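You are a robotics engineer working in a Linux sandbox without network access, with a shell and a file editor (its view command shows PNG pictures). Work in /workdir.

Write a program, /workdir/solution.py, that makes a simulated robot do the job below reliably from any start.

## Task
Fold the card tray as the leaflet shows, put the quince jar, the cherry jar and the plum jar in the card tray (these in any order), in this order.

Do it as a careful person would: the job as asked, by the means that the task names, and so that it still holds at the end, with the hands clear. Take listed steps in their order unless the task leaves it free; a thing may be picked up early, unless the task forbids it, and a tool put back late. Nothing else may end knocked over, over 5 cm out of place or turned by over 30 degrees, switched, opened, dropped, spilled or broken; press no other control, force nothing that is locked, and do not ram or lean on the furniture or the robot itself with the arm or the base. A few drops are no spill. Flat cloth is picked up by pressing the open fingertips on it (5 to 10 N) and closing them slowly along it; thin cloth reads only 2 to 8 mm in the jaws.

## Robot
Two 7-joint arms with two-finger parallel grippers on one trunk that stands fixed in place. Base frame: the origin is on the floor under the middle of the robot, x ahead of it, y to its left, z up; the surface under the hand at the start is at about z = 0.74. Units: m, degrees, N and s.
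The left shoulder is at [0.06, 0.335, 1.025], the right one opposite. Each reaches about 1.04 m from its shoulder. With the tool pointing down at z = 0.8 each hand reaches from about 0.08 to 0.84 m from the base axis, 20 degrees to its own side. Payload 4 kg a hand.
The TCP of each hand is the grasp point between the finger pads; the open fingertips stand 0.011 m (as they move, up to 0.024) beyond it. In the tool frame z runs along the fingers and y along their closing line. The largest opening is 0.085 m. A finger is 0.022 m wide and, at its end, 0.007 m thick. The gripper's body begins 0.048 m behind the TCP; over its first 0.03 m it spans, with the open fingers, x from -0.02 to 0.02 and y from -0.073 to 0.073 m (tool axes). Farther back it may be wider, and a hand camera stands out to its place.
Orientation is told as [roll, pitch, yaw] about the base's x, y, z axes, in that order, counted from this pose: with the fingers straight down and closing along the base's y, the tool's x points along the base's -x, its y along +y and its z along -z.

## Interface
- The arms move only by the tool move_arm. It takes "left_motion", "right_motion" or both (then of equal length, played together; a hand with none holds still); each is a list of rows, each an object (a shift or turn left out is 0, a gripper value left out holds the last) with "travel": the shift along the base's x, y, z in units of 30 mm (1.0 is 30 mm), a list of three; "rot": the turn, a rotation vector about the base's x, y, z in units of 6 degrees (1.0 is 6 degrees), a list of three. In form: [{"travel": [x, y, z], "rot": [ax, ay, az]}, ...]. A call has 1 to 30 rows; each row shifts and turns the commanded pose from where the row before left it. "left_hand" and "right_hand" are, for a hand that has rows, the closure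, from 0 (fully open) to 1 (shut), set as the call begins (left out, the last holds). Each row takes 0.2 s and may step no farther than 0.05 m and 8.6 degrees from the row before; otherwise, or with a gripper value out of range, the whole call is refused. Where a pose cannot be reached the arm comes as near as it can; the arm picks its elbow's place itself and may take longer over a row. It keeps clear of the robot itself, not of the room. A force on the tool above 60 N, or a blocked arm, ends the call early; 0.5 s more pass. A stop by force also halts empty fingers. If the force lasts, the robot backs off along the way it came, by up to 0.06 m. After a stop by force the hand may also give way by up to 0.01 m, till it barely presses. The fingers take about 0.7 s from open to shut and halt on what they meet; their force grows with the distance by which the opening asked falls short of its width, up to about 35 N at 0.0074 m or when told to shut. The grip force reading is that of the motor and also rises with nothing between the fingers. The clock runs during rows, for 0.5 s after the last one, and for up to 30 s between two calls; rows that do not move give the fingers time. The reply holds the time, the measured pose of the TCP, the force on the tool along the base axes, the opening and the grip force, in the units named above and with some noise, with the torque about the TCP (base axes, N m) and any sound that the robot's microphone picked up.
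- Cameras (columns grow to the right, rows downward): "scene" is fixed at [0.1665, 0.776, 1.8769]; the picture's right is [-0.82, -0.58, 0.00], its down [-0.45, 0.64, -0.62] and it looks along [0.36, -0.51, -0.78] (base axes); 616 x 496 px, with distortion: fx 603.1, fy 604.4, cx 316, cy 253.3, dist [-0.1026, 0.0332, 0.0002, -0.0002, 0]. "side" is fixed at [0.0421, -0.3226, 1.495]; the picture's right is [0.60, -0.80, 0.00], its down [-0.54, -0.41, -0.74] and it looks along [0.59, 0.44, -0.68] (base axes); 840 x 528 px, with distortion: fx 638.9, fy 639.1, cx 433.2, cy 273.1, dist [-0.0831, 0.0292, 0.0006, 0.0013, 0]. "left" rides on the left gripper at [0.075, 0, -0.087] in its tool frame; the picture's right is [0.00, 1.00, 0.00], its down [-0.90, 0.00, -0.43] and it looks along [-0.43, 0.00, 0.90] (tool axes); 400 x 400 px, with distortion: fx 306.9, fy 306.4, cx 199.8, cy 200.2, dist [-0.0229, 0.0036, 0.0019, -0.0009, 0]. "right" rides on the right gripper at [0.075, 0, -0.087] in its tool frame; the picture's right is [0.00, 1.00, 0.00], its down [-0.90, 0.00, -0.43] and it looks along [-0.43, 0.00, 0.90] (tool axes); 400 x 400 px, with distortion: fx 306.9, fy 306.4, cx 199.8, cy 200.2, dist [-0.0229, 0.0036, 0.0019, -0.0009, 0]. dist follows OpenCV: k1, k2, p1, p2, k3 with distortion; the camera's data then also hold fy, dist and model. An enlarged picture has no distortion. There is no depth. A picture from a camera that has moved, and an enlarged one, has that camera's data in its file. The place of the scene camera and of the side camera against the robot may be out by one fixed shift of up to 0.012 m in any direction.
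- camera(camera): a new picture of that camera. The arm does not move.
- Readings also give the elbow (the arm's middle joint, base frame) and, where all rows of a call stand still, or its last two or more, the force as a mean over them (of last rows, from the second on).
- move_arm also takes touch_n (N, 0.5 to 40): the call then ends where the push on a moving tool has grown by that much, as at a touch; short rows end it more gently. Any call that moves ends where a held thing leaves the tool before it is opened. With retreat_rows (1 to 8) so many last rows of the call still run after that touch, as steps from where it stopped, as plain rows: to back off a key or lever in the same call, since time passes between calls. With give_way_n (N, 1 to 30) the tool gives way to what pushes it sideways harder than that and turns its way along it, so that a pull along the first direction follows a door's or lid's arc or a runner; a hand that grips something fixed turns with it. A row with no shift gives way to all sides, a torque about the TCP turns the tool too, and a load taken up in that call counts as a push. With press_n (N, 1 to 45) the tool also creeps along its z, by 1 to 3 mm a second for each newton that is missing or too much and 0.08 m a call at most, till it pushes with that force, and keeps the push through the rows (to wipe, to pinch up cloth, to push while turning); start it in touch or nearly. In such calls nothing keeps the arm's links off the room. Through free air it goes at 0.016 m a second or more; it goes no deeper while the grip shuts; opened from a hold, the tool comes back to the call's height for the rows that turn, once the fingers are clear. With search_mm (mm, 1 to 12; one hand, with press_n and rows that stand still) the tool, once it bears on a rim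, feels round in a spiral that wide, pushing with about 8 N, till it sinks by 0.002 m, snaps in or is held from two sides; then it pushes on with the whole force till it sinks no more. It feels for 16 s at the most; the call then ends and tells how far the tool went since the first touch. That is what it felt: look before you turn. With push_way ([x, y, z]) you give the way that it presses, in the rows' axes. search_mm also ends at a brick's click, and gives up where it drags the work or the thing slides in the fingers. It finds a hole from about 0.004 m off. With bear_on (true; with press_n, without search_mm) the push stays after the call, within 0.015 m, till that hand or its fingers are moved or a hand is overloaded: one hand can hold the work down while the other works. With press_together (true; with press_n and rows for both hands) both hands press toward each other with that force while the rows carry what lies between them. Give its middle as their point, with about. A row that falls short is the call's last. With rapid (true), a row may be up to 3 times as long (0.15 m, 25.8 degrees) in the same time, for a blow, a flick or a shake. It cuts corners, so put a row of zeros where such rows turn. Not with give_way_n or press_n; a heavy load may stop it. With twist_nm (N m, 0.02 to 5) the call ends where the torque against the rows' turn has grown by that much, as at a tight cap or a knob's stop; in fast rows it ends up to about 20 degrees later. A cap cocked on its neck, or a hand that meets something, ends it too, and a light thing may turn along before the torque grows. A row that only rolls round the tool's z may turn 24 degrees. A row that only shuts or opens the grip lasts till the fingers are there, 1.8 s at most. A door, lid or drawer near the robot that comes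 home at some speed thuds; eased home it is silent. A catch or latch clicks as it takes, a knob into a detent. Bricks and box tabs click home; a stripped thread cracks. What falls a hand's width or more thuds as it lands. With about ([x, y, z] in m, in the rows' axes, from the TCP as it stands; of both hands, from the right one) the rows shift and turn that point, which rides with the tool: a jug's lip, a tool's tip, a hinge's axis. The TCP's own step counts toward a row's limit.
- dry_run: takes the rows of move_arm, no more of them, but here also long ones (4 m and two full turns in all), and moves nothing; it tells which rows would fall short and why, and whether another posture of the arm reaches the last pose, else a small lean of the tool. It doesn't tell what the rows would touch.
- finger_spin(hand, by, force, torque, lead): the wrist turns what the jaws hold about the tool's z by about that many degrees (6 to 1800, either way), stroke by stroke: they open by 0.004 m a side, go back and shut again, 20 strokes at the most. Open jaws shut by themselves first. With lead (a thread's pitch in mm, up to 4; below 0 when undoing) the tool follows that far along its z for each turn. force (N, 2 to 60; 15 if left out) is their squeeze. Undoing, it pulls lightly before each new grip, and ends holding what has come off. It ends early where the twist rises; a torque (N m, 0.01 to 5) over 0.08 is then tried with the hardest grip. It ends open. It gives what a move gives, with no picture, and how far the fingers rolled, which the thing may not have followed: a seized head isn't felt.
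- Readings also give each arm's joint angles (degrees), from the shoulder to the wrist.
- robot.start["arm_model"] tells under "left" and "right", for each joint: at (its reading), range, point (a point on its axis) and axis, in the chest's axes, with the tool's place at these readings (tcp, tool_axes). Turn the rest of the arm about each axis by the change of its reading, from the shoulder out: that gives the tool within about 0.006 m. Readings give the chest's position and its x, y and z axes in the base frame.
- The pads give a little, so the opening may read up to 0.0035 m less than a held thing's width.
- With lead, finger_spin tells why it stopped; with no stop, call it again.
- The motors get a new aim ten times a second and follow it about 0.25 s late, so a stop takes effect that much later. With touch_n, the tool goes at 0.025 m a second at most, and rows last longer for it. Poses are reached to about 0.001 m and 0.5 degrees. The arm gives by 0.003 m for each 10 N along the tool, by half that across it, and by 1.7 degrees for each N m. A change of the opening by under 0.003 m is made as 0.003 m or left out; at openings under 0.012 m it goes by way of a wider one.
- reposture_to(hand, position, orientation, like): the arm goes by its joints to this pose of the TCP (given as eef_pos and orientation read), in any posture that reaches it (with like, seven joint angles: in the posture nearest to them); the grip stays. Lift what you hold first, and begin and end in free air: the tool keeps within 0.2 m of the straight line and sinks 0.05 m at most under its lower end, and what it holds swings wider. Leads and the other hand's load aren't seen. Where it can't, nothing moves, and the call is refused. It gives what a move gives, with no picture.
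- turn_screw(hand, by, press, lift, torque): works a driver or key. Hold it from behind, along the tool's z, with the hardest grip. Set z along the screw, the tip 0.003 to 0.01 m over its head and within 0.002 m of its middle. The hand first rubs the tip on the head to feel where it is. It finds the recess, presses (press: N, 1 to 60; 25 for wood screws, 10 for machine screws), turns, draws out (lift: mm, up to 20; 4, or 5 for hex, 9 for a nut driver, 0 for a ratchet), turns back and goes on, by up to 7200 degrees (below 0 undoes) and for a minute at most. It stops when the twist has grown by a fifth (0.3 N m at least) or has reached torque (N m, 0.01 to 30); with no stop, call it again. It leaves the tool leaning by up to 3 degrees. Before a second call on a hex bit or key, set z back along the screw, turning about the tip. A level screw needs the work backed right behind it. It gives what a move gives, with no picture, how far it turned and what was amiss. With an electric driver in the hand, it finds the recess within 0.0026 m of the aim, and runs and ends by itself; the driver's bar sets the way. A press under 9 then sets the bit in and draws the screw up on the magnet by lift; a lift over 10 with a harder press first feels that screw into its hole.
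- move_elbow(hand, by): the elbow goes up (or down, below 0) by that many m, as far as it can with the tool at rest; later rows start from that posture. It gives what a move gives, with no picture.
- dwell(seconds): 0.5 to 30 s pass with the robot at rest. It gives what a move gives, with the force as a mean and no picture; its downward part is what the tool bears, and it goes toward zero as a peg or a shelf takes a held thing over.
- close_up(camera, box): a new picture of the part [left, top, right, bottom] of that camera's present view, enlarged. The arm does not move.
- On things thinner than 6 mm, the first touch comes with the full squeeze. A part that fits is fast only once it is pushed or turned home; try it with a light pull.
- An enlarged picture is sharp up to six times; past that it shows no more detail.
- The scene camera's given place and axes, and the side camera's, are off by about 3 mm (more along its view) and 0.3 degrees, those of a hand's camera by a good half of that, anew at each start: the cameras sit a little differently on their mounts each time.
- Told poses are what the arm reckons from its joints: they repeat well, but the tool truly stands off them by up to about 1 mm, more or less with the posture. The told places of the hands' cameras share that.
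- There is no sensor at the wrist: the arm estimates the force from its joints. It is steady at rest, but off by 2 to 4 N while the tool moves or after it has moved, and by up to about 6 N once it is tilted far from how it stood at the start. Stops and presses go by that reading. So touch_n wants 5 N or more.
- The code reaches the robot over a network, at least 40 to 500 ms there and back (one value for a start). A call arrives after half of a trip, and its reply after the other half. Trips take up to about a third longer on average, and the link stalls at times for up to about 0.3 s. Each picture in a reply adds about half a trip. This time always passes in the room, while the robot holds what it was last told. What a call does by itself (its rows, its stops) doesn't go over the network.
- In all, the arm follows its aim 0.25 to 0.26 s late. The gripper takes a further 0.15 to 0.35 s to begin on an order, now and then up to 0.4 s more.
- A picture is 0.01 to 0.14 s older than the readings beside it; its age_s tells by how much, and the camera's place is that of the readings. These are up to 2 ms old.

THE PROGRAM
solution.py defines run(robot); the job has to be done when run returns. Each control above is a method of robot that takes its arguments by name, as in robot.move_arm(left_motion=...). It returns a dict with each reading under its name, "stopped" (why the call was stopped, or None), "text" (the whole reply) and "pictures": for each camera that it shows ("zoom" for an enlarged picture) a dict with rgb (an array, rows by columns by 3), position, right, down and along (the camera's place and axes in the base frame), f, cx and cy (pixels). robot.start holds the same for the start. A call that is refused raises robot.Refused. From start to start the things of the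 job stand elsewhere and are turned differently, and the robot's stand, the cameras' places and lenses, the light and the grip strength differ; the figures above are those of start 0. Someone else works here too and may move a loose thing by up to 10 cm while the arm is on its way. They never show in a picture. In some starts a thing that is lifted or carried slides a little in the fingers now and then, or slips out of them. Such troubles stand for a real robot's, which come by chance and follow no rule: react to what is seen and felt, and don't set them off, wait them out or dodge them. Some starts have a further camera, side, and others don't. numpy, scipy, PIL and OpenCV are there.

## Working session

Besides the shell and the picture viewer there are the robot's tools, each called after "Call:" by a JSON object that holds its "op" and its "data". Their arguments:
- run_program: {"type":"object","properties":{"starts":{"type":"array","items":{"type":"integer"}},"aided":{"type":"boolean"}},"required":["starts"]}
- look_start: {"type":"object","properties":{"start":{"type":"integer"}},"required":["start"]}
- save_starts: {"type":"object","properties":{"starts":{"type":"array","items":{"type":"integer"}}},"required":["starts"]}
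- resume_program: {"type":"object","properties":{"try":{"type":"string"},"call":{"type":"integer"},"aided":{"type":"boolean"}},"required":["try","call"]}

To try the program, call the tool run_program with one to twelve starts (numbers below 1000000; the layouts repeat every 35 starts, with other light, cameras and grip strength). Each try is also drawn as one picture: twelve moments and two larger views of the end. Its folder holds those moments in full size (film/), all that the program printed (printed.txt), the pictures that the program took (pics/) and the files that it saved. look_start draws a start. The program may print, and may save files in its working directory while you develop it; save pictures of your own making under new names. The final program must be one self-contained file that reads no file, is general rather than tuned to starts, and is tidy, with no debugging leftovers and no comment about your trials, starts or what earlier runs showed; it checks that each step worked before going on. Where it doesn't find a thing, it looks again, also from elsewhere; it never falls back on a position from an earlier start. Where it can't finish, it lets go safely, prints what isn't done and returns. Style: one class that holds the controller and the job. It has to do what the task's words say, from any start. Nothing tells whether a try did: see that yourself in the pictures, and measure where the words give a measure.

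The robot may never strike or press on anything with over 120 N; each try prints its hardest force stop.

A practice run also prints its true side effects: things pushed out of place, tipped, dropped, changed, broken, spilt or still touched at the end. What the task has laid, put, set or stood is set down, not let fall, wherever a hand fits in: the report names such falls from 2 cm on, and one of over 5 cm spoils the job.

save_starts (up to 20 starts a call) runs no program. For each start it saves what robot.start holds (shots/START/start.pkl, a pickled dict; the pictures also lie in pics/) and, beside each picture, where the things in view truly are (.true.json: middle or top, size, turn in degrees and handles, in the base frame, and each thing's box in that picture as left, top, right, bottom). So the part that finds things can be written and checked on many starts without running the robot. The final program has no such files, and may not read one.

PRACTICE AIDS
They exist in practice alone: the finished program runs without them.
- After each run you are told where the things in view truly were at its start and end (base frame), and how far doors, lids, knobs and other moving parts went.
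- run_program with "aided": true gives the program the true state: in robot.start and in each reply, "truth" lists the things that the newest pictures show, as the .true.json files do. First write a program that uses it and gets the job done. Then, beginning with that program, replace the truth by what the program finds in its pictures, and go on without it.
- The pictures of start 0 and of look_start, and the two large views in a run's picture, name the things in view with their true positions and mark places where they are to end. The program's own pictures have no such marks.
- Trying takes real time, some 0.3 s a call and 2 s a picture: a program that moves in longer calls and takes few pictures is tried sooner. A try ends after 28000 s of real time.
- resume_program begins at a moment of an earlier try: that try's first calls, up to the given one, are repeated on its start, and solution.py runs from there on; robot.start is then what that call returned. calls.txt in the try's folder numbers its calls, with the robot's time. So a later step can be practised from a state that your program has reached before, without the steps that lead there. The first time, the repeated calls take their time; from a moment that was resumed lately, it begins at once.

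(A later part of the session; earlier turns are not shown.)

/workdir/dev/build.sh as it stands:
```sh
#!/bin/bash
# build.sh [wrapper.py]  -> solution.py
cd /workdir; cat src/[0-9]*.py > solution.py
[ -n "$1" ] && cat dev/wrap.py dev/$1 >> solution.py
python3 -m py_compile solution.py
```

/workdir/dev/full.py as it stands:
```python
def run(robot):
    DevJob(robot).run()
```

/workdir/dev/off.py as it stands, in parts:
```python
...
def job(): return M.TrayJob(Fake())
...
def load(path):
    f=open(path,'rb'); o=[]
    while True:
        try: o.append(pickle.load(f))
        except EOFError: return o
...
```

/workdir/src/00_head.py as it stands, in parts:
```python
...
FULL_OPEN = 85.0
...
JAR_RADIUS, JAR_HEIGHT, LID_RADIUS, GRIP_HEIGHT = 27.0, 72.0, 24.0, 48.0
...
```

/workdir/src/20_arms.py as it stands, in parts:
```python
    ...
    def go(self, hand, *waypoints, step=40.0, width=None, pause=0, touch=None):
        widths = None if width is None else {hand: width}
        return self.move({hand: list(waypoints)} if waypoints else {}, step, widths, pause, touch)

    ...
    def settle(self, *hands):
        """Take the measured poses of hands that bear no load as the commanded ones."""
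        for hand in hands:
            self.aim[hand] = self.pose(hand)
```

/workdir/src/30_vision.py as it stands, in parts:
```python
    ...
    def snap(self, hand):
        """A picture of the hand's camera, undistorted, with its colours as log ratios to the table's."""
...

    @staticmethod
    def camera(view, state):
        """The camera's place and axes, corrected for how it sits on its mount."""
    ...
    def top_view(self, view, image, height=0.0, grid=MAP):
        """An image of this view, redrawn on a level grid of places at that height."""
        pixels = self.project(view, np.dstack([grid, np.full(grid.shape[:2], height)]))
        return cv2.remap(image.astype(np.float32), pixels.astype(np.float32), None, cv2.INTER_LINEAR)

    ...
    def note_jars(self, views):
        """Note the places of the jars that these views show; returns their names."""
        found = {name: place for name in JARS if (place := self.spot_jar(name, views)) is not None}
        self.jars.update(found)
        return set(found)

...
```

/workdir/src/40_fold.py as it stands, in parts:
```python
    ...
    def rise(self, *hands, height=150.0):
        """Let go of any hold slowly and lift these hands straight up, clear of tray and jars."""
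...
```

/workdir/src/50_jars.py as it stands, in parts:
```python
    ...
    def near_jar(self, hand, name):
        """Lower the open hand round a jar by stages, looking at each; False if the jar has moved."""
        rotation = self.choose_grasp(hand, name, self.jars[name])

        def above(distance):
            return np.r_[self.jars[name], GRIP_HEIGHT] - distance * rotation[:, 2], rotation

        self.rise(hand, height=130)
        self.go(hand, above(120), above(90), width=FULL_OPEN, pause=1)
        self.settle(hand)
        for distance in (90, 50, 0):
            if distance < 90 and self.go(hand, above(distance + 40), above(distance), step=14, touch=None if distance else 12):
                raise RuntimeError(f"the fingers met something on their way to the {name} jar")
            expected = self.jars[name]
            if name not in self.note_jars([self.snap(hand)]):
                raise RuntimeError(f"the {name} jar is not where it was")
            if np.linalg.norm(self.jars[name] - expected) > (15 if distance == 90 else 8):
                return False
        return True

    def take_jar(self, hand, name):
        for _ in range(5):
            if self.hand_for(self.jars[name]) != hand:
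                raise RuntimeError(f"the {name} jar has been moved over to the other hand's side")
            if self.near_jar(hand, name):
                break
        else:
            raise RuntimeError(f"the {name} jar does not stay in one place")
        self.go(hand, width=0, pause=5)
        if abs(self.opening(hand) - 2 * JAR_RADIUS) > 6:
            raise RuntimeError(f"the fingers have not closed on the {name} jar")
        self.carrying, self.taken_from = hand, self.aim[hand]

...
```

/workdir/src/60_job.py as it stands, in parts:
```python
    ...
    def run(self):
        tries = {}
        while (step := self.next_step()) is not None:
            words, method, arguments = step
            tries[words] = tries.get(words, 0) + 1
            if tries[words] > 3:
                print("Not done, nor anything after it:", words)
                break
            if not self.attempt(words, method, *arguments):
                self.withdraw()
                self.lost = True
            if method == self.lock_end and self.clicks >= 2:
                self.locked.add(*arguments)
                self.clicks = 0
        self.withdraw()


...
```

Call:
{"op": "run_program", "data": {"starts": [1,3,6,7,8,9], "aided": true}}

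```text
start 1: the program ran to its end; ended at 103 s after 69 calls; force stops 0; side effects: none; picture: runs/054_start1/film.png
truly, at the start (base frame, m): card tray middle [0.614, -0.018, 0.741], turned 65.0 degrees; quince jar middle [0.593, 0.339, 0.776], turned 22.0 degrees; card tray inside top [0.61, -0.016, 0.743], turned 65.0 degrees; cherry jar middle [0.619, -0.319, 0.776], turned -16.0 degrees; plum jar middle [0.749, -0.3, 0.776], turned 88.0 degrees; card tray right back ear middle [0.59, 0.159, 0.741], turned to 0.0 degrees (shut 90.0, open 0.0); card tray left inner wall middle [0.518, -0.22, 0.741], turned to 0.0 degrees (shut 90.0, open 0.0); card tray left wall top middle [0.532, -0.189, 0.741], turned to 0.0 degrees (shut 90.0, open 0.0); card tray back wall middle [0.525, 0.024, 0.741], turned to 0.0 degrees (shut 90.0, open 0.0); card tray left outer wall middle [0.547, -0.158, 0.741], turned to 0.0 degrees (shut 90.0, open 0.0); card tray right outer wall middle [0.68, 0.123, 0.741], turned to 0.0 degrees (shut 90.0, open 0.0); card tray left back ear middle [0.462, -0.112, 0.741], turned to 0.0 degrees (shut 90.0, open 0.0); card tray right wall top middle [0.695, 0.154, 0.741], turned to 0.0 degrees (shut 90.0, open 0.0); card tray left front ear middle [0.637, -0.194, 0.741], turned to 0.0 degrees (shut 90.0, open 0.0); card tray right inner wall middle [0.709, 0.185, 0.741], turned to 0.0 degrees (shut 90.0, open 0.0); card tray right front ear middle [0.765, 0.077, 0.741], turned to 0.0 degrees (shut 90.0, open 0.0)
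truly, at the end (base frame, m): card tray middle [0.614, -0.018, 0.741], turned 65.0 degrees; quince jar middle [0.593, 0.339, 0.776], turned 22.0 degrees; card tray inside top [0.61, -0.016, 0.743], turned 65.0 degrees; cherry jar middle [0.619, -0.319, 0.776], turned -16.0 degrees; plum jar middle [0.749, -0.3, 0.776], turned 88.0 degrees; card tray right inner wall middle [0.709, 0.185, 0.741], turned to 0.0 degrees (shut 90.0, open 0.0); card tray left inner wall middle [0.518, -0.22, 0.741], turned to 0.0 degrees (shut 90.0, open 0.0); card tray right wall top middle [0.695, 0.154, 0.741], turned to 0.0 degrees (shut 90.0, open 0.0); card tray left wall top middle [0.532, -0.189, 0.741], turned to 0.0 degrees (shut 90.0, open 0.0); card tray right outer wall middle [0.68, 0.123, 0.741], turned to 0.0 degrees (shut 90.0, open 0.0); card tray left outer wall middle [0.547, -0.158, 0.741], turned to 0.0 degrees (shut 90.0, open 0.0); card tray left back ear middle [0.462, -0.112, 0.741], turned to 0.0 degrees (shut 90.0, open 0.0); card tray right back ear middle [0.59, 0.159, 0.741], turned to 0.0 degrees (shut 90.0, open 0.0); card tray right front ear middle [0.765, 0.077, 0.741], turned to 0.0 degrees (shut 90.0, open 0.0); card tray left front ear middle [0.637, -0.194, 0.741], turned to 0.0 degrees (shut 90.0, open 0.0); card tray back wall middle [0.525, 0.024, 0.741], turned to 0.0 degrees (shut 90.0, open 0.0)
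truly, parts that move: card tray right back ear turns from 90 (shut) to 0 (open) degrees: 0 at the start, 0 to 0 on the way, 0 at the end; card tray left inner wall turns from 90 (shut) to 0 (open) degrees: 0 at the start, 0 to 0 on the way, 0 at the end; card tray left wall top turns from 90 (shut) to 0 (open) degrees: 0 at the start, 0 to 0 on the way, 0 at the end; card tray back wall turns from 90 (shut) to 0 (open) degrees: 0 at the start, 0 to 0 on the way, 0 at the end; card tray left outer wall turns from 90 (shut) to 0 (open) degrees: 0 at the start, 0 to 0 on the way, 0 at the end; card tray right outer wall turns from 90 (shut) to 0 (open) degrees: 0 at the start, 0 to 0 on the way, 0 at the end; card tray left back ear turns from 90 (shut) to 0 (open) degrees: 0 at the start, 0 to 0 on the way, 0 at the end; card tray right wall top turns from 90 (shut) to 0 (open) degrees: 0 at the start, 0 to 0 on the way, 0 at the end
Could not move the quince jar aside the quince jar is not where it was
Could not move the quince jar aside the quince jar is not where it was
Could not move the quince jar aside the quince jar is not where it was
Not done, nor anything after it: look the table over

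start 3: the program ran to its end; ended at 106 s after 70 calls; force stops 0; side effects: none; picture: runs/054_start3/film.png
truly, at the start (base frame, m): card tray middle [0.646, -0.155, 0.741], turned -78.0 degrees; quince jar middle [0.518, 0.135, 0.776], turned -6.0 degrees; card tray inside top [0.65, -0.154, 0.743], turned -78.0 degrees; cherry jar middle [0.581, -0.517, 0.776], turned -112.0 degrees; plum jar middle [0.737, -0.451, 0.776], turned 128.0 degrees; card tray right front ear middle [0.583, -0.321, 0.741], turned to 0.0 degrees (shut 90.0, open 0.0); card tray right inner wall middle [0.693, -0.374, 0.741], turned to 0.0 degrees (shut 90.0, open 0.0); card tray right wall top middle [0.686, -0.34, 0.741], turned to 0.0 degrees (shut 90.0, open 0.0); card tray right outer wall middle [0.678, -0.306, 0.741], turned to 0.0 degrees (shut 90.0, open 0.0); card tray left front ear middle [0.521, -0.028, 0.741], turned to 0.0 degrees (shut 90.0, open 0.0); card tray left inner wall middle [0.6, 0.065, 0.741], turned to 0.0 degrees (shut 90.0, open 0.0); card tray left wall top middle [0.607, 0.031, 0.741], turned to 0.0 degrees (shut 90.0, open 0.0); card tray left outer wall middle [0.614, -0.003, 0.741], turned to 0.0 degrees (shut 90.0, open 0.0); card tray right back ear middle [0.772, -0.281, 0.741], turned to 0.0 degrees (shut 90.0, open 0.0); card tray front wall middle [0.55, -0.175, 0.741], turned to 0.0 degrees (shut 90.0, open 0.0); card tray left back ear middle [0.71, 0.012, 0.741], turned to 0.0 degrees (shut 90.0, open 0.0)
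truly, at the end (base frame, m): card tray middle [0.646, -0.155, 0.741], turned -78.0 degrees; quince jar middle [0.518, 0.135, 0.776], turned -6.0 degrees; card tray inside top [0.65, -0.154, 0.743], turned -78.0 degrees; cherry jar middle [0.581, -0.517, 0.776], turned -112.0 degrees; plum jar middle [0.737, -0.451, 0.776], turned 128.0 degrees; card tray right inner wall middle [0.693, -0.374, 0.741], turned to 0.0 degrees (shut 90.0, open 0.0); card tray left inner wall middle [0.6, 0.065, 0.741], turned to 0.0 degrees (shut 90.0, open 0.0); card tray right wall top middle [0.686, -0.34, 0.741], turned to 0.0 degrees (shut 90.0, open 0.0); card tray left wall top middle [0.607, 0.031, 0.741], turned to 0.0 degrees (shut 90.0, open 0.0); card tray left outer wall middle [0.614, -0.003, 0.741], turned to 0.0 degrees (shut 90.0, open 0.0); card tray right outer wall middle [0.678, -0.306, 0.741], turned to 0.0 degrees (shut 90.0, open 0.0); card tray left front ear middle [0.521, -0.028, 0.741], turned to 0.0 degrees (shut 90.0, open 0.0); card tray right front ear middle [0.583, -0.321, 0.741], turned to 0.0 degrees (shut 90.0, open 0.0); card tray left back ear middle [0.71, 0.012, 0.741], turned to 0.0 degrees (shut 90.0, open 0.0); card tray right back ear middle [0.772, -0.281, 0.741], turned to 0.0 degrees (shut 90.0, open 0.0); card tray front wall middle [0.55, -0.175, 0.741], turned to 0.0 degrees (shut 90.0, open 0.0)
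truly, parts that move: card tray right front ear turns from 90 (shut) to 0 (open) degrees: 0 at the start, 0 to 0 on the way, 0 at the end; card tray right inner wall turns from 90 (shut) to 0 (open) degrees: 0 at the start, 0 to 0 on the way, 0 at the end; card tray right wall top turns from 90 (shut) to 0 (open) degrees: 0 at the start, 0 to 0 on the way, 0 at the end; card tray right outer wall turns from 90 (shut) to 0 (open) degrees: 0 at the start, 0 to 0 on the way, 0 at the end; card tray left front ear turns from 90 (shut) to 0 (open) degrees: 0 at the start, 0 to 0 on the way, 0 at the end; card tray left inner wall turns from 90 (shut) to 0 (open) degrees: 0 at the start, 0 to 0 on the way, 0 at the end; card tray left wall top turns from 90 (shut) to 0 (open) degrees: 0 at the start, 0 to 0 on the way, 0 at the end; card tray left outer wall turns from 90 (shut) to 0 (open) degrees: 0 at the start, 0 to 0 on the way, 0 at the end
Could not move the quince jar aside the quince jar is not where it was
Could not move the quince jar aside the quince jar is not where it was
Could not move the quince jar aside the quince jar is not where it was
Not done, nor anything after it: look the table over

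start 6: the program ran to its end; ended at 126 s after 70 calls; force stops 0; side effects: none; picture: runs/054_start6/film.png
truly, at the start (base frame, m): card tray middle [0.53, -0.079, 0.741], turned -95.0 degrees; quince jar middle [0.368, 0.153, 0.776], turned 95.0 degrees; card tray inside top [0.534, -0.079, 0.743], turned -95.0 degrees; cherry jar middle [0.365, -0.442, 0.776], turned 163.0 degrees; plum jar middle [0.649, -0.503, 0.776], turned -61.0 degrees; card tray left front ear middle [0.447, 0.079, 0.741], turned to 0.0 degrees (shut 90.0, open 0.0); card tray left outer wall middle [0.544, 0.075, 0.741], turned to 0.0 degrees (shut 90.0, open 0.0); card tray left wall top middle [0.547, 0.11, 0.741], turned to 0.0 degrees (shut 90.0, open 0.0); card tray front wall middle [0.432, -0.07, 0.741], turned to 0.0 degrees (shut 90.0, open 0.0); card tray left inner wall middle [0.55, 0.144, 0.741], turned to 0.0 degrees (shut 90.0, open 0.0); card tray left back ear middle [0.64, 0.061, 0.741], turned to 0.0 degrees (shut 90.0, open 0.0); card tray back wall middle [0.627, -0.088, 0.741], turned to 0.0 degrees (shut 90.0, open 0.0); card tray right front ear middle [0.42, -0.219, 0.741], turned to 0.0 degrees (shut 90.0, open 0.0); card tray right outer wall middle [0.515, -0.233, 0.741], turned to 0.0 degrees (shut 90.0, open 0.0); card tray right inner wall middle [0.509, -0.302, 0.741], turned to 0.0 degrees (shut 90.0, open 0.0); card tray right wall top middle [0.512, -0.268, 0.741], turned to 0.0 degrees (shut 90.0, open 0.0)
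truly, at the end (base frame, m): card tray middle [0.53, -0.079, 0.741], turned -95.0 degrees; quince jar middle [0.368, 0.153, 0.776], turned 95.0 degrees; card tray inside top [0.534, -0.079, 0.743], turned -95.0 degrees; cherry jar middle [0.365, -0.442, 0.776], turned 163.0 degrees; plum jar middle [0.649, -0.503, 0.776], turned -61.0 degrees; card tray left inner wall middle [0.55, 0.144, 0.741], turned to 0.0 degrees (shut 90.0, open 0.0); card tray right inner wall middle [0.509, -0.302, 0.741], turned to 0.0 degrees (shut 90.0, open 0.0); card tray left wall top middle [0.547, 0.11, 0.741], turned to 0.0 degrees (shut 90.0, open 0.0); card tray right wall top middle [0.512, -0.268, 0.741], turned to 0.0 degrees (shut 90.0, open 0.0); card tray left outer wall middle [0.544, 0.075, 0.741], turned to 0.0 degrees (shut 90.0, open 0.0); card tray right outer wall middle [0.515, -0.233, 0.741], turned to 0.0 degrees (shut 90.0, open 0.0); card tray left front ear middle [0.447, 0.079, 0.741], turned to 0.0 degrees (shut 90.0, open 0.0); card tray right front ear middle [0.42, -0.219, 0.741], turned to 0.0 degrees (shut 90.0, open 0.0); card tray left back ear middle [0.64, 0.061, 0.741], turned to 0.0 degrees (shut 90.0, open 0.0); card tray right back ear middle [0.612, -0.237, 0.741], turned to 0.0 degrees (shut 90.0, open 0.0); card tray front wall middle [0.432, -0.07, 0.741], turned to 0.0 degrees (shut 90.0, open 0.0)
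truly, parts that move: card tray left front ear turns from 90 (shut) to 0 (open) degrees: 0 at the start, 0 to 0 on the way, 0 at the end; card tray left outer wall turns from 90 (shut) to 0 (open) degrees: 0 at the start, 0 to 0 on the way, 0 at the end; card tray left wall top turns from 90 (shut) to 0 (open) degrees: 0 at the start, 0 to 0 on the way, 0 at the end; card tray front wall turns from 90 (shut) to 0 (open) degrees: 0 at the start, 0 to 0 on the way, 0 at the end; card tray left inner wall turns from 90 (shut) to 0 (open) degrees: 0 at the start, 0 to 0 on the way, 0 at the end; card tray left back ear turns from 90 (shut) to 0 (open) degrees: 0 at the start, 0 to 0 on the way, 0 at the end; card tray back wall turns from 90 (shut) to 0 (open) degrees: 0 at the start, 0 to 0 on the way, 0 at the end; card tray right front ear turns from 90 (shut) to 0 (open) degrees: 0 at the start, 0 to 0 on the way, 0 at the end
Could not move the quince jar aside the quince jar is not where it was
Could not move the quince jar aside the quince jar is not where it was
Could not move the quince jar aside the quince jar is not where it was
Not done, nor anything after it: look the table over

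start 7: the program ran to its end; ended at 876 s after 390 calls; force stops 0; side effects: none; picture: runs/054_start7/film.png
truly, at the start (base frame, m): card tray middle [0.433, -0.097, 0.741], turned 89.0 degrees; quince jar middle [0.501, 0.393, 0.776], turned -75.0 degrees; card tray inside top [0.429, -0.097, 0.743], turned 89.0 degrees; cherry jar middle [0.608, -0.292, 0.776], turned -135.0 degrees; plum jar middle [0.564, -0.56, 0.776], turned -146.0 degrees; card tray right wall top middle [0.435, 0.093, 0.741], turned to 0.0 degrees (shut 90.0, open 0.0); card tray right inner wall middle [0.435, 0.127, 0.741], turned to 0.0 degrees (shut 90.0, open 0.0); card tray right outer wall middle [0.434, 0.058, 0.741], turned to 0.0 degrees (shut 90.0, open 0.0); card tray left inner wall middle [0.43, -0.321, 0.741], turned to 0.0 degrees (shut 90.0, open 0.0); card tray right front ear middle [0.531, 0.052, 0.741], turned to 0.0 degrees (shut 90.0, open 0.0); card tray left wall top middle [0.43, -0.287, 0.741], turned to 0.0 degrees (shut 90.0, open 0.0); card tray right back ear middle [0.338, 0.054, 0.741], turned to 0.0 degrees (shut 90.0, open 0.0); card tray left front ear middle [0.528, -0.248, 0.741], turned to 0.0 degrees (shut 90.0, open 0.0); card tray left outer wall middle [0.431, -0.252, 0.741], turned to 0.0 degrees (shut 90.0, open 0.0); card tray left back ear middle [0.334, -0.246, 0.741], turned to 0.0 degrees (shut 90.0, open 0.0); card tray front wall middle [0.531, -0.098, 0.741], turned to 0.0 degrees (shut 90.0, open 0.0)
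truly, at the end (base frame, m): card tray middle [0.418, 0.066, 0.741], turned 89.0 degrees; quince jar middle [0.501, 0.393, 0.776], turned -75.0 degrees; card tray inside top [0.414, 0.066, 0.743], turned 89.0 degrees; cherry jar middle [0.608, -0.292, 0.776], turned -135.0 degrees; plum jar middle [0.564, -0.56, 0.776], turned -146.0 degrees; card tray left wall top middle [0.417, -0.054, 0.804], turned to 92.5 degrees (shut 90.0, open 0.0); card tray right wall top middle [0.42, 0.187, 0.804], turned to 93.9 degrees (shut 90.0, open 0.0); card tray left back ear middle [0.38, -0.053, 0.772], turned to 89.6 degrees (shut 90.0, open 0.0); card tray right back ear middle [0.383, 0.187, 0.772], turned to 89.6 degrees (shut 90.0, open 0.0); card tray left outer wall middle [0.417, -0.057, 0.773], turned to 89.6 degrees (shut 90.0, open 0.0); card tray right outer wall middle [0.42, 0.19, 0.773], turned to 89.6 degrees (shut 90.0, open 0.0); card tray left inner wall middle [0.417, -0.05, 0.773], turned to 86.8 degrees (shut 90.0, open 0.0); card tray right inner wall middle [0.42, 0.183, 0.773], turned to 85.4 degrees (shut 90.0, open 0.0); card tray left front ear middle [0.453, -0.054, 0.772], turned to 89.6 degrees (shut 90.0, open 0.0); card tray right front ear middle [0.456, 0.186, 0.772], turned to 89.6 degrees (shut 90.0, open 0.0); card tray back wall middle [0.352, 0.067, 0.773], turned to 90.1 degrees (shut 90.0, open 0.0)
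truly, parts that move: card tray right wall top turns from 90 (shut) to 0 (open) degrees: 0 at the start, 0 to 93.9 on the way, 93.9 at the end; card tray right inner wall turns from 90 (shut) to 0 (open) degrees: 0 at the start, 0 to 103 on the way, 85.4 at the end; card tray right outer wall turns from 90 (shut) to 0 (open) degrees: 0 at the start, 0 to 93.1 on the way, 89.6 at the end; card tray left inner wall turns from 90 (shut) to 0 (open) degrees: 0 at the start, 0 to 109.8 on the way, 86.8 at the end; card tray right front ear turns from 90 (shut) to 0 (open) degrees: 0 at the start, -0.2 to 130.1 on the way, 89.6 at the end; card tray left wall top turns from 90 (shut) to 0 (open) degrees: 0 at the start, -0.4 to 98.7 on the way, 92.5 at the end; card tray right back ear turns from 90 (shut) to 0 (open) degrees: 0 at the start, -0.2 to 130.4 on the way, 89.6 at the end; card tray left front ear turns from 90 (shut) to 0 (open) degrees: 0 at the start, -0.2 to 129.5 on the way, 89.6 at the end
Could not put the cherry jar in the tray the cherry jar is not where it was
Could not put the cherry jar in the tray the cherry jar is not where it was
Could not put the cherry jar in the tray the cherry jar is not where it was
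Not done, nor anything after it: look the table over

start 8: the program ran to its end; ended at 116 s after 70 calls; force stops 0; side effects: none; picture: runs/054_start8/film.png
truly, at the start (base frame, m): card tray middle [0.487, 0.026, 0.741], turned 118.0 degrees; quince jar middle [0.588, 0.311, 0.776], turned 84.0 degrees; card tray inside top [0.484, 0.024, 0.743], turned 118.0 degrees; cherry jar middle [0.413, -0.214, 0.776], turned -50.0 degrees; plum jar middle [0.647, -0.387, 0.776], turned 80.0 degrees; card tray right front ear middle [0.501, 0.204, 0.741], turned to 0.0 degrees (shut 90.0, open 0.0); card tray left back ear middle [0.474, -0.152, 0.741], turned to 0.0 degrees (shut 90.0, open 0.0); card tray left inner wall middle [0.594, -0.171, 0.741], turned to 0.0 degrees (shut 90.0, open 0.0); card tray left wall top middle [0.578, -0.141, 0.741], turned to 0.0 degrees (shut 90.0, open 0.0); card tray right outer wall middle [0.414, 0.162, 0.741], turned to 0.0 degrees (shut 90.0, open 0.0); card tray right wall top middle [0.397, 0.193, 0.741], turned to 0.0 degrees (shut 90.0, open 0.0); card tray left outer wall middle [0.561, -0.11, 0.741], turned to 0.0 degrees (shut 90.0, open 0.0); card tray right inner wall middle [0.381, 0.223, 0.741], turned to 0.0 degrees (shut 90.0, open 0.0); card tray front wall middle [0.574, 0.073, 0.741], turned to 0.0 degrees (shut 90.0, open 0.0); card tray right back ear middle [0.331, 0.111, 0.741], turned to 0.0 degrees (shut 90.0, open 0.0); card tray left front ear middle [0.644, -0.06, 0.741], turned to 0.0 degrees (shut 90.0, open 0.0)
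truly, at the end (base frame, m): card tray middle [0.487, 0.026, 0.741], turned 118.0 degrees; quince jar middle [0.588, 0.311, 0.776], turned 84.0 degrees; card tray inside top [0.484, 0.024, 0.743], turned 118.0 degrees; cherry jar middle [0.413, -0.214, 0.776], turned -50.0 degrees; plum jar middle [0.647, -0.387, 0.776], turned 80.0 degrees; card tray right inner wall middle [0.381, 0.223, 0.741], turned to 0.0 degrees (shut 90.0, open 0.0); card tray left inner wall middle [0.594, -0.171, 0.741], turned to 0.0 degrees (shut 90.0, open 0.0); card tray right wall top middle [0.397, 0.193, 0.741], turned to 0.0 degrees (shut 90.0, open 0.0); card tray left wall top middle [0.578, -0.141, 0.741], turned to 0.0 degrees (shut 90.0, open 0.0); card tray right outer wall middle [0.414, 0.162, 0.741], turned to 0.0 degrees (shut 90.0, open 0.0); card tray left outer wall middle [0.561, -0.11, 0.741], turned to 0.0 degrees (shut 90.0, open 0.0); card tray right back ear middle [0.331, 0.111, 0.741], turned to 0.0 degrees (shut 90.0, open 0.0); card tray left back ear middle [0.474, -0.152, 0.741], turned to 0.0 degrees (shut 90.0, open 0.0); card tray right front ear middle [0.501, 0.204, 0.741], turned to 0.0 degrees (shut 90.0, open 0.0); card tray left front ear middle [0.644, -0.06, 0.741], turned to 0.0 degrees (shut 90.0, open 0.0); card tray back wall middle [0.401, -0.021, 0.741], turned to 0.0 degrees (shut 90.0, open 0.0)
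truly, parts that move: card tray right front ear turns from 90 (shut) to 0 (open) degrees: 0 at the start, 0 to 0 on the way, 0 at the end; card tray left back ear turns from 90 (shut) to 0 (open) degrees: 0 at the start, 0 to 0 on the way, 0 at the end; card tray left inner wall turns from 90 (shut) to 0 (open) degrees: 0 at the start, 0 to 0 on the way, 0 at the end; card tray left wall top turns from 90 (shut) to 0 (open) degrees: 0 at the start, 0 to 0 on the way, 0 at the end; card tray right outer wall turns from 90 (shut) to 0 (open) degrees: 0 at the start, 0 to 0 on the way, 0 at the end; card tray right wall top turns from 90 (shut) to 0 (open) degrees: 0 at the start, 0 to 0 on the way, 0 at the end; card tray left outer wall turns from 90 (shut) to 0 (open) degrees: 0 at the start, 0 to 0 on the way, 0 at the end; card tray right inner wall turns from 90 (shut) to 0 (open) degrees: 0 at the start, 0 to 0 on the way, 0 at the end
Could not move the quince jar aside the quince jar is not where it was
Could not move the quince jar aside the quince jar is not where it was
Could not move the quince jar aside the quince jar is not where it was
Not done, nor anything after it: look the table over

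start 9: the program ran to its end; ended at 127 s after 70 calls; force stops 0; side effects: none; picture: runs/054_start9/film.png
truly, at the start (base frame, m): card tray middle [0.622, 0.092, 0.741], turned -108.0 degrees; quince jar middle [0.669, 0.456, 0.776], turned 87.0 degrees; card tray inside top [0.626, 0.091, 0.743], turned -108.0 degrees; cherry jar middle [0.49, -0.27, 0.776], turned -136.0 degrees; plum jar middle [0.621, -0.299, 0.776], turned -156.0 degrees; card tray left front ear middle [0.575, 0.265, 0.741], turned to 0.0 degrees (shut 90.0, open 0.0); card tray front wall middle [0.528, 0.122, 0.741], turned to 0.0 degrees (shut 90.0, open 0.0); card tray left outer wall middle [0.669, 0.24, 0.741], turned to 0.0 degrees (shut 90.0, open 0.0); card tray left wall top middle [0.68, 0.273, 0.741], turned to 0.0 degrees (shut 90.0, open 0.0); card tray right inner wall middle [0.554, -0.121, 0.741], turned to 0.0 degrees (shut 90.0, open 0.0); card tray right front ear middle [0.484, -0.021, 0.741], turned to 0.0 degrees (shut 90.0, open 0.0); card tray right wall top middle [0.564, -0.088, 0.741], turned to 0.0 degrees (shut 90.0, open 0.0); card tray left inner wall middle [0.69, 0.306, 0.741], turned to 0.0 degrees (shut 90.0, open 0.0); card tray right outer wall middle [0.575, -0.055, 0.741], turned to 0.0 degrees (shut 90.0, open 0.0); card tray left back ear middle [0.76, 0.206, 0.741], turned to 0.0 degrees (shut 90.0, open 0.0); card tray back wall middle [0.716, 0.063, 0.741], turned to 0.0 degrees (shut 90.0, open 0.0)
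truly, at the end (base frame, m): card tray middle [0.622, 0.092, 0.741], turned -108.0 degrees; quince jar middle [0.669, 0.456, 0.776], turned 87.0 degrees; card tray inside top [0.626, 0.091, 0.743], turned -108.0 degrees; cherry jar middle [0.49, -0.27, 0.776], turned -136.0 degrees; plum jar middle [0.621, -0.299, 0.776], turned -156.0 degrees; card tray left inner wall middle [0.69, 0.306, 0.741], turned to 0.0 degrees (shut 90.0, open 0.0); card tray right inner wall middle [0.554, -0.121, 0.741], turned to 0.0 degrees (shut 90.0, open 0.0); card tray left wall top middle [0.68, 0.273, 0.741], turned to 0.0 degrees (shut 90.0, open 0.0); card tray right wall top middle [0.564, -0.088, 0.741], turned to 0.0 degrees (shut 90.0, open 0.0); card tray left outer wall middle [0.669, 0.24, 0.741], turned to 0.0 degrees (shut 90.0, open 0.0); card tray right outer wall middle [0.575, -0.055, 0.741], turned to 0.0 degrees (shut 90.0, open 0.0); card tray right front ear middle [0.484, -0.021, 0.741], turned to 0.0 degrees (shut 90.0, open 0.0); card tray left front ear middle [0.575, 0.265, 0.741], turned to 0.0 degrees (shut 90.0, open 0.0); card tray left back ear middle [0.76, 0.206, 0.741], turned to 0.0 degrees (shut 90.0, open 0.0); card tray right back ear middle [0.669, -0.08, 0.741], turned to 0.0 degrees (shut 90.0, open 0.0); card tray front wall middle [0.528, 0.122, 0.741], turned to 0.0 degrees (shut 90.0, open 0.0)
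truly, parts that move: card tray left front ear turns from 90 (shut) to 0 (open) degrees: 0 at the start, 0 to 0 on the way, 0 at the end; card tray front wall turns from 90 (shut) to 0 (open) degrees: 0 at the start, 0 to 0 on the way, 0 at the end; card tray left outer wall turns from 90 (shut) to 0 (open) degrees: 0 at the start, 0 to 0 on the way, 0 at the end; card tray left wall top turns from 90 (shut) to 0 (open) degrees: 0 at the start, 0 to 0 on the way, 0 at the end; card tray right inner wall turns from 90 (shut) to 0 (open) degrees: 0 at the start, 0 to 0 on the way, 0 at the end; card tray right front ear turns from 90 (shut) to 0 (open) degrees: 0 at the start, 0 to 0 on the way, 0 at the end; card tray right wall top turns from 90 (shut) to 0 (open) degrees: 0 at the start, 0 to 0 on the way, 0 at the end; card tray left inner wall turns from 90 (shut) to 0 (open) degrees: 0 at the start, 0 to 0 on the way, 0 at the end
Could not move the cherry jar aside the cherry jar is not where it was
Could not move the cherry jar aside the cherry jar is not where it was
Could not move the cherry jar aside the cherry jar is not where it was
Not done, nor anything after it: look the table over
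```

```bash
cd /workdir; W=170 ./lg 054_start1 '.' '1,22' | cut -c1-150; W=200 ./lg 054_start7 'heard|FAIL' | cut -c1-200 | head -4; python3 - <<'EOF'
import cv2,glob,numpy as np
o=[]
for r in ('054_start1','054_start9'):
    fs=sorted(glob.glob(f'/workdir/runs/{r}/pics/*.png')); fs=[f for f in fs if int(f.split('/')[-1][:3])>0]
    o.append(np.hstack([cv2.imread(f) for f in fs[-3:]]))
cv2.imwrite('/workdir/view/s.png',np.vstack(o))
EOF
```

```text
## 054_start1
STEP 0 t=0/0 look the table over edge None 
[3] survey L(390,170,319.2) F(0,1,-1) R(390,-171,319.5) F(-2,-2,0) |614,-18,1 a-25 
[6] survey L(590,169,318.2) F(1,0,1) R(591,-171,318.4) F(-2,0,0) |614,-18,1 a-25 
[9] survey L(591,410,319.2) F(1,0,0) R(591,-410,320.2) F(-2,0,0) |614,-18,1 a-25 
FIT True mis0.0036 1.5s [612.9 -16.7 -25.9] err(-1.1,1.3,-0.9) 
STEP 11 t=14/31 move the quince jar aside edge 449.0 q[593.9 336.5] c[616.7 -317 ] p[746.3 -294.3]
[12] stand_by R(-39,-221,169.0) F(0,-2,0) |1,-1,1 a1 
[13] near_jar L(-170,309,125.6) F(0,2,1) w85 |1,-1,1 a1 
[15] near_jar L(-173,308,86.3) F(0,0,1) w85 |1,-1,1 a1 
[17] near_jar L(-173,308,36.3) F(-1,1,1) w85 |1,-1,1 a1 
FAIL 18 move the quince jar aside the quince jar is not where it was
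[19] rise L(-173,308,163.2) F(0,1,0) w85 |1,-1,1 a1 
[20] stand_by L(-40,220,169.4) F(1,1,0) |1,-1,1 a1 
[21] stand_by R(-41,-221,170.2) F(0,-1,-1) |1,-1,1 a1 
STEP 21 t=32/67 look the table over edge 449.0 q[592.4 336.2] c[616.7 -317 ] p[746.3 -294.3]
[22] rise R(-41,-220,240.9) F(-1,-1,0) |1,-1,1 a1 
[24] rise L(-39,221,239.4) F(0,1,0) |1,-1,1 a1 
[26] survey L(-282,70,320.1) F(0,2,1) R(-134,-236,320.1) F(0,-1,0) |1,-1,1 a1 
[29] survey L(-101,158,318.7) F(1,1,0) R(46,-148,320.4) F(0,0,1) |1,-1,1 a1 
[32] survey L(-207,374,320.2) F(0,1,0) R(151,-363,320.3) F(1,-1,2) |1,-1,1 a1 
FIT True mis0.0050 1.9s [613.1 -16.6 -26. ] err(-0.9,1.4,-1.0) 
STEP 34 t=48/108 move the quince jar aside edge 449.0 q[594 336.2] c[617 -316.5] p[746.8 -295.4]
## 054_start7
[262] hold L(1,119,64.7) F(1,-1,22) NW=91 FW=91? LNE=90 LFE=90 RNE=88 RFE=88 LO=90 LT=89 LI=90 RO=46 RT=1 RI=26 |-1,2,1 a0 heard: click, click
[310] hold R(0,-119,64.4) F(0,1,22) NW=90? FW=90 LNE=90 LFE=90 RNE=90 RFE=90 LO=90 LT=94 LI=85 RO=90 RT=92 RI=88 |-1,0,1 a-1 heard: click, click
FAIL 321 put the cherry jar in the tray the cherry jar is not where it was
```

View /workdir/view/s.png

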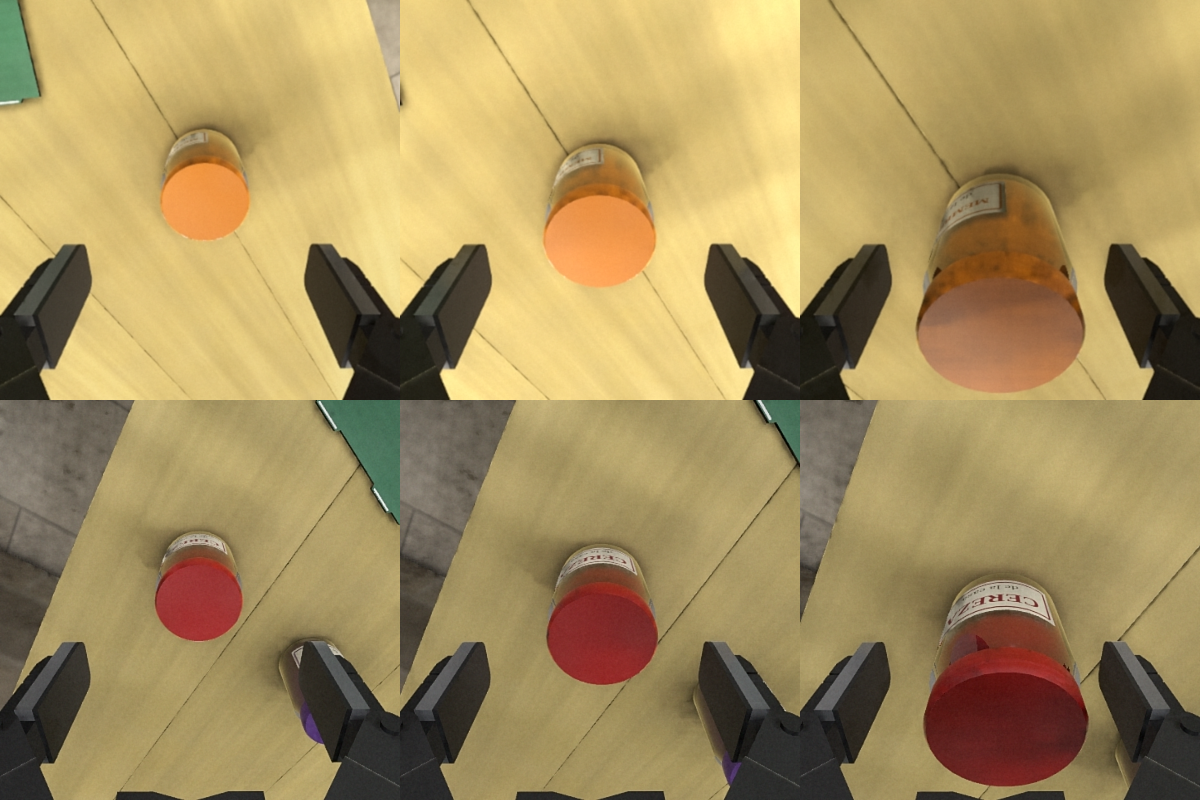

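```bash
cd /workdir; python3 - <<'EOF'
p='src/50_jars.py'; s=open(p).read()
a=s.index('        self.rise(hand, height=130)'); b=s.index('    def take_jar(')
s=s[:a]+'''        self.rise(hand, height=130)
        self.go(hand, above(120), above(90), width=FULL_OPEN, pause=1)
        self.settle(hand)
        expected = self.jars[name]
        if name not in self.note_jars([self.snap(hand)]):
            raise RuntimeError(f"the {name} jar is not where it was")
        if np.linalg.norm(self.jars[name] - expected) > 15:
            return False
        self.go(hand, above(75), above(50))
        if not self.lid_at(hand, self.jars[name]):
            return False
        if self.go(hand, above(0), step=10, touch=12):
            raise RuntimeError(f"the fingers met something on their way to the {name} jar")
        return self.lid_at(hand, self.jars[name])

'''+s[b:]
open(p,'w').write(s)
p='src/30_vision.py'; s=open(p).read()
s=s.replace('''    @staticmethod
    def tinted(name, view):''','''    def lid_at(self, hand, place):
        """Whether a new picture shows a lid at this place; it may lie in the hand's shadow."""
        view = self.snap(hand)
        offsets = np.moveaxis(np.mgrid[-22:23:2, -22:23:2], 0, -1)
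        tinted = (view["colour"][..., 0] < -0.12) | (view["colour"][..., 1] > 0.6)
        cover = self.top_view(view, tinted, JAR_HEIGHT, place + offsets)
        return cover[np.linalg.norm(offsets, axis=-1) < 22].mean() > 0.78

    @staticmethod
    def tinted(name, view):''')
open(p,'w').write(s)
p='src/60_job.py'; s=open(p).read()
s=s.replace('''            if tries[words] > 3:''','''            if tries[words] > (12 if method == self.survey else 4):''')
open(p,'w').write(s)
EOF
cat > /tmp/t4.py <<'EOF'
import sys; sys.path.insert(0,'/workdir/dev')
from off import *
import json,cv2
def pic(f):
    d=json.load(open(f[:-4]+'.json')); d['rgb']=cv2.imread(f)[...,::-1]; return d
for D in sorted(glob.glob('/workdir/runs/054*')):
    fs=sorted(glob.glob(D+'/pics/*.png')); fs=[f for f in fs if int(f.split('/')[-1][:3])>0][-3:]
    j=job(); h=fs[0].split('_')[-1][:-4]; j.robot.p=pic(fs[0]); v=j.snap(h); n=j.note_jars([v]); name=min(n,key=lambda n:np.linalg.norm(j.jars[n]-v['position'][:2])); o=[]
    for f in fs[1:]:
        j.robot.p=pic(f); view=j.snap(h)
        offsets = np.moveaxis(np.mgrid[-22:23:2, -22:23:2], 0, -1)
        tinted = (view["colour"][..., 0] < -0.12) | (view["colour"][..., 1] > 0.6)
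        o.append(j.top_view(view, tinted, 72, j.jars[name] + offsets)[np.linalg.norm(offsets, axis=-1) < 22].mean())
    print(D[-10:],name,np.round(o,2).tolist(), np.median(view['colour'][300:350,170:230].reshape(-1,3),0).round(2).tolist())
EOF
python3 /tmp/t4.py; dev/build.sh full.py
```

```text
054_start1 quince [1.0, 1.0] [-0.25999999046325684, 0.10000000149011612, -0.4300000071525574]
054_start3 quince [1.0, 1.0] [-0.25999999046325684, 0.1599999964237213, -0.5]
054_start6 quince [1.0, 0.9599999785423279] [-0.25999999046325684, 0.10000000149011612, -0.4099999964237213]
054_start7 cherry [1.0, 1.0] [-0.9599999785423279, 0.36000001430511475, -1.5]
054_start8 quince [1.0, 0.9800000190734863] [-0.23999999463558197, 0.11999999731779099, -0.3799999952316284]
054_start9 cherry [1.0, 1.0] [-0.9800000190734863, 0.3400000035762787, -1.5800000429153442]
```

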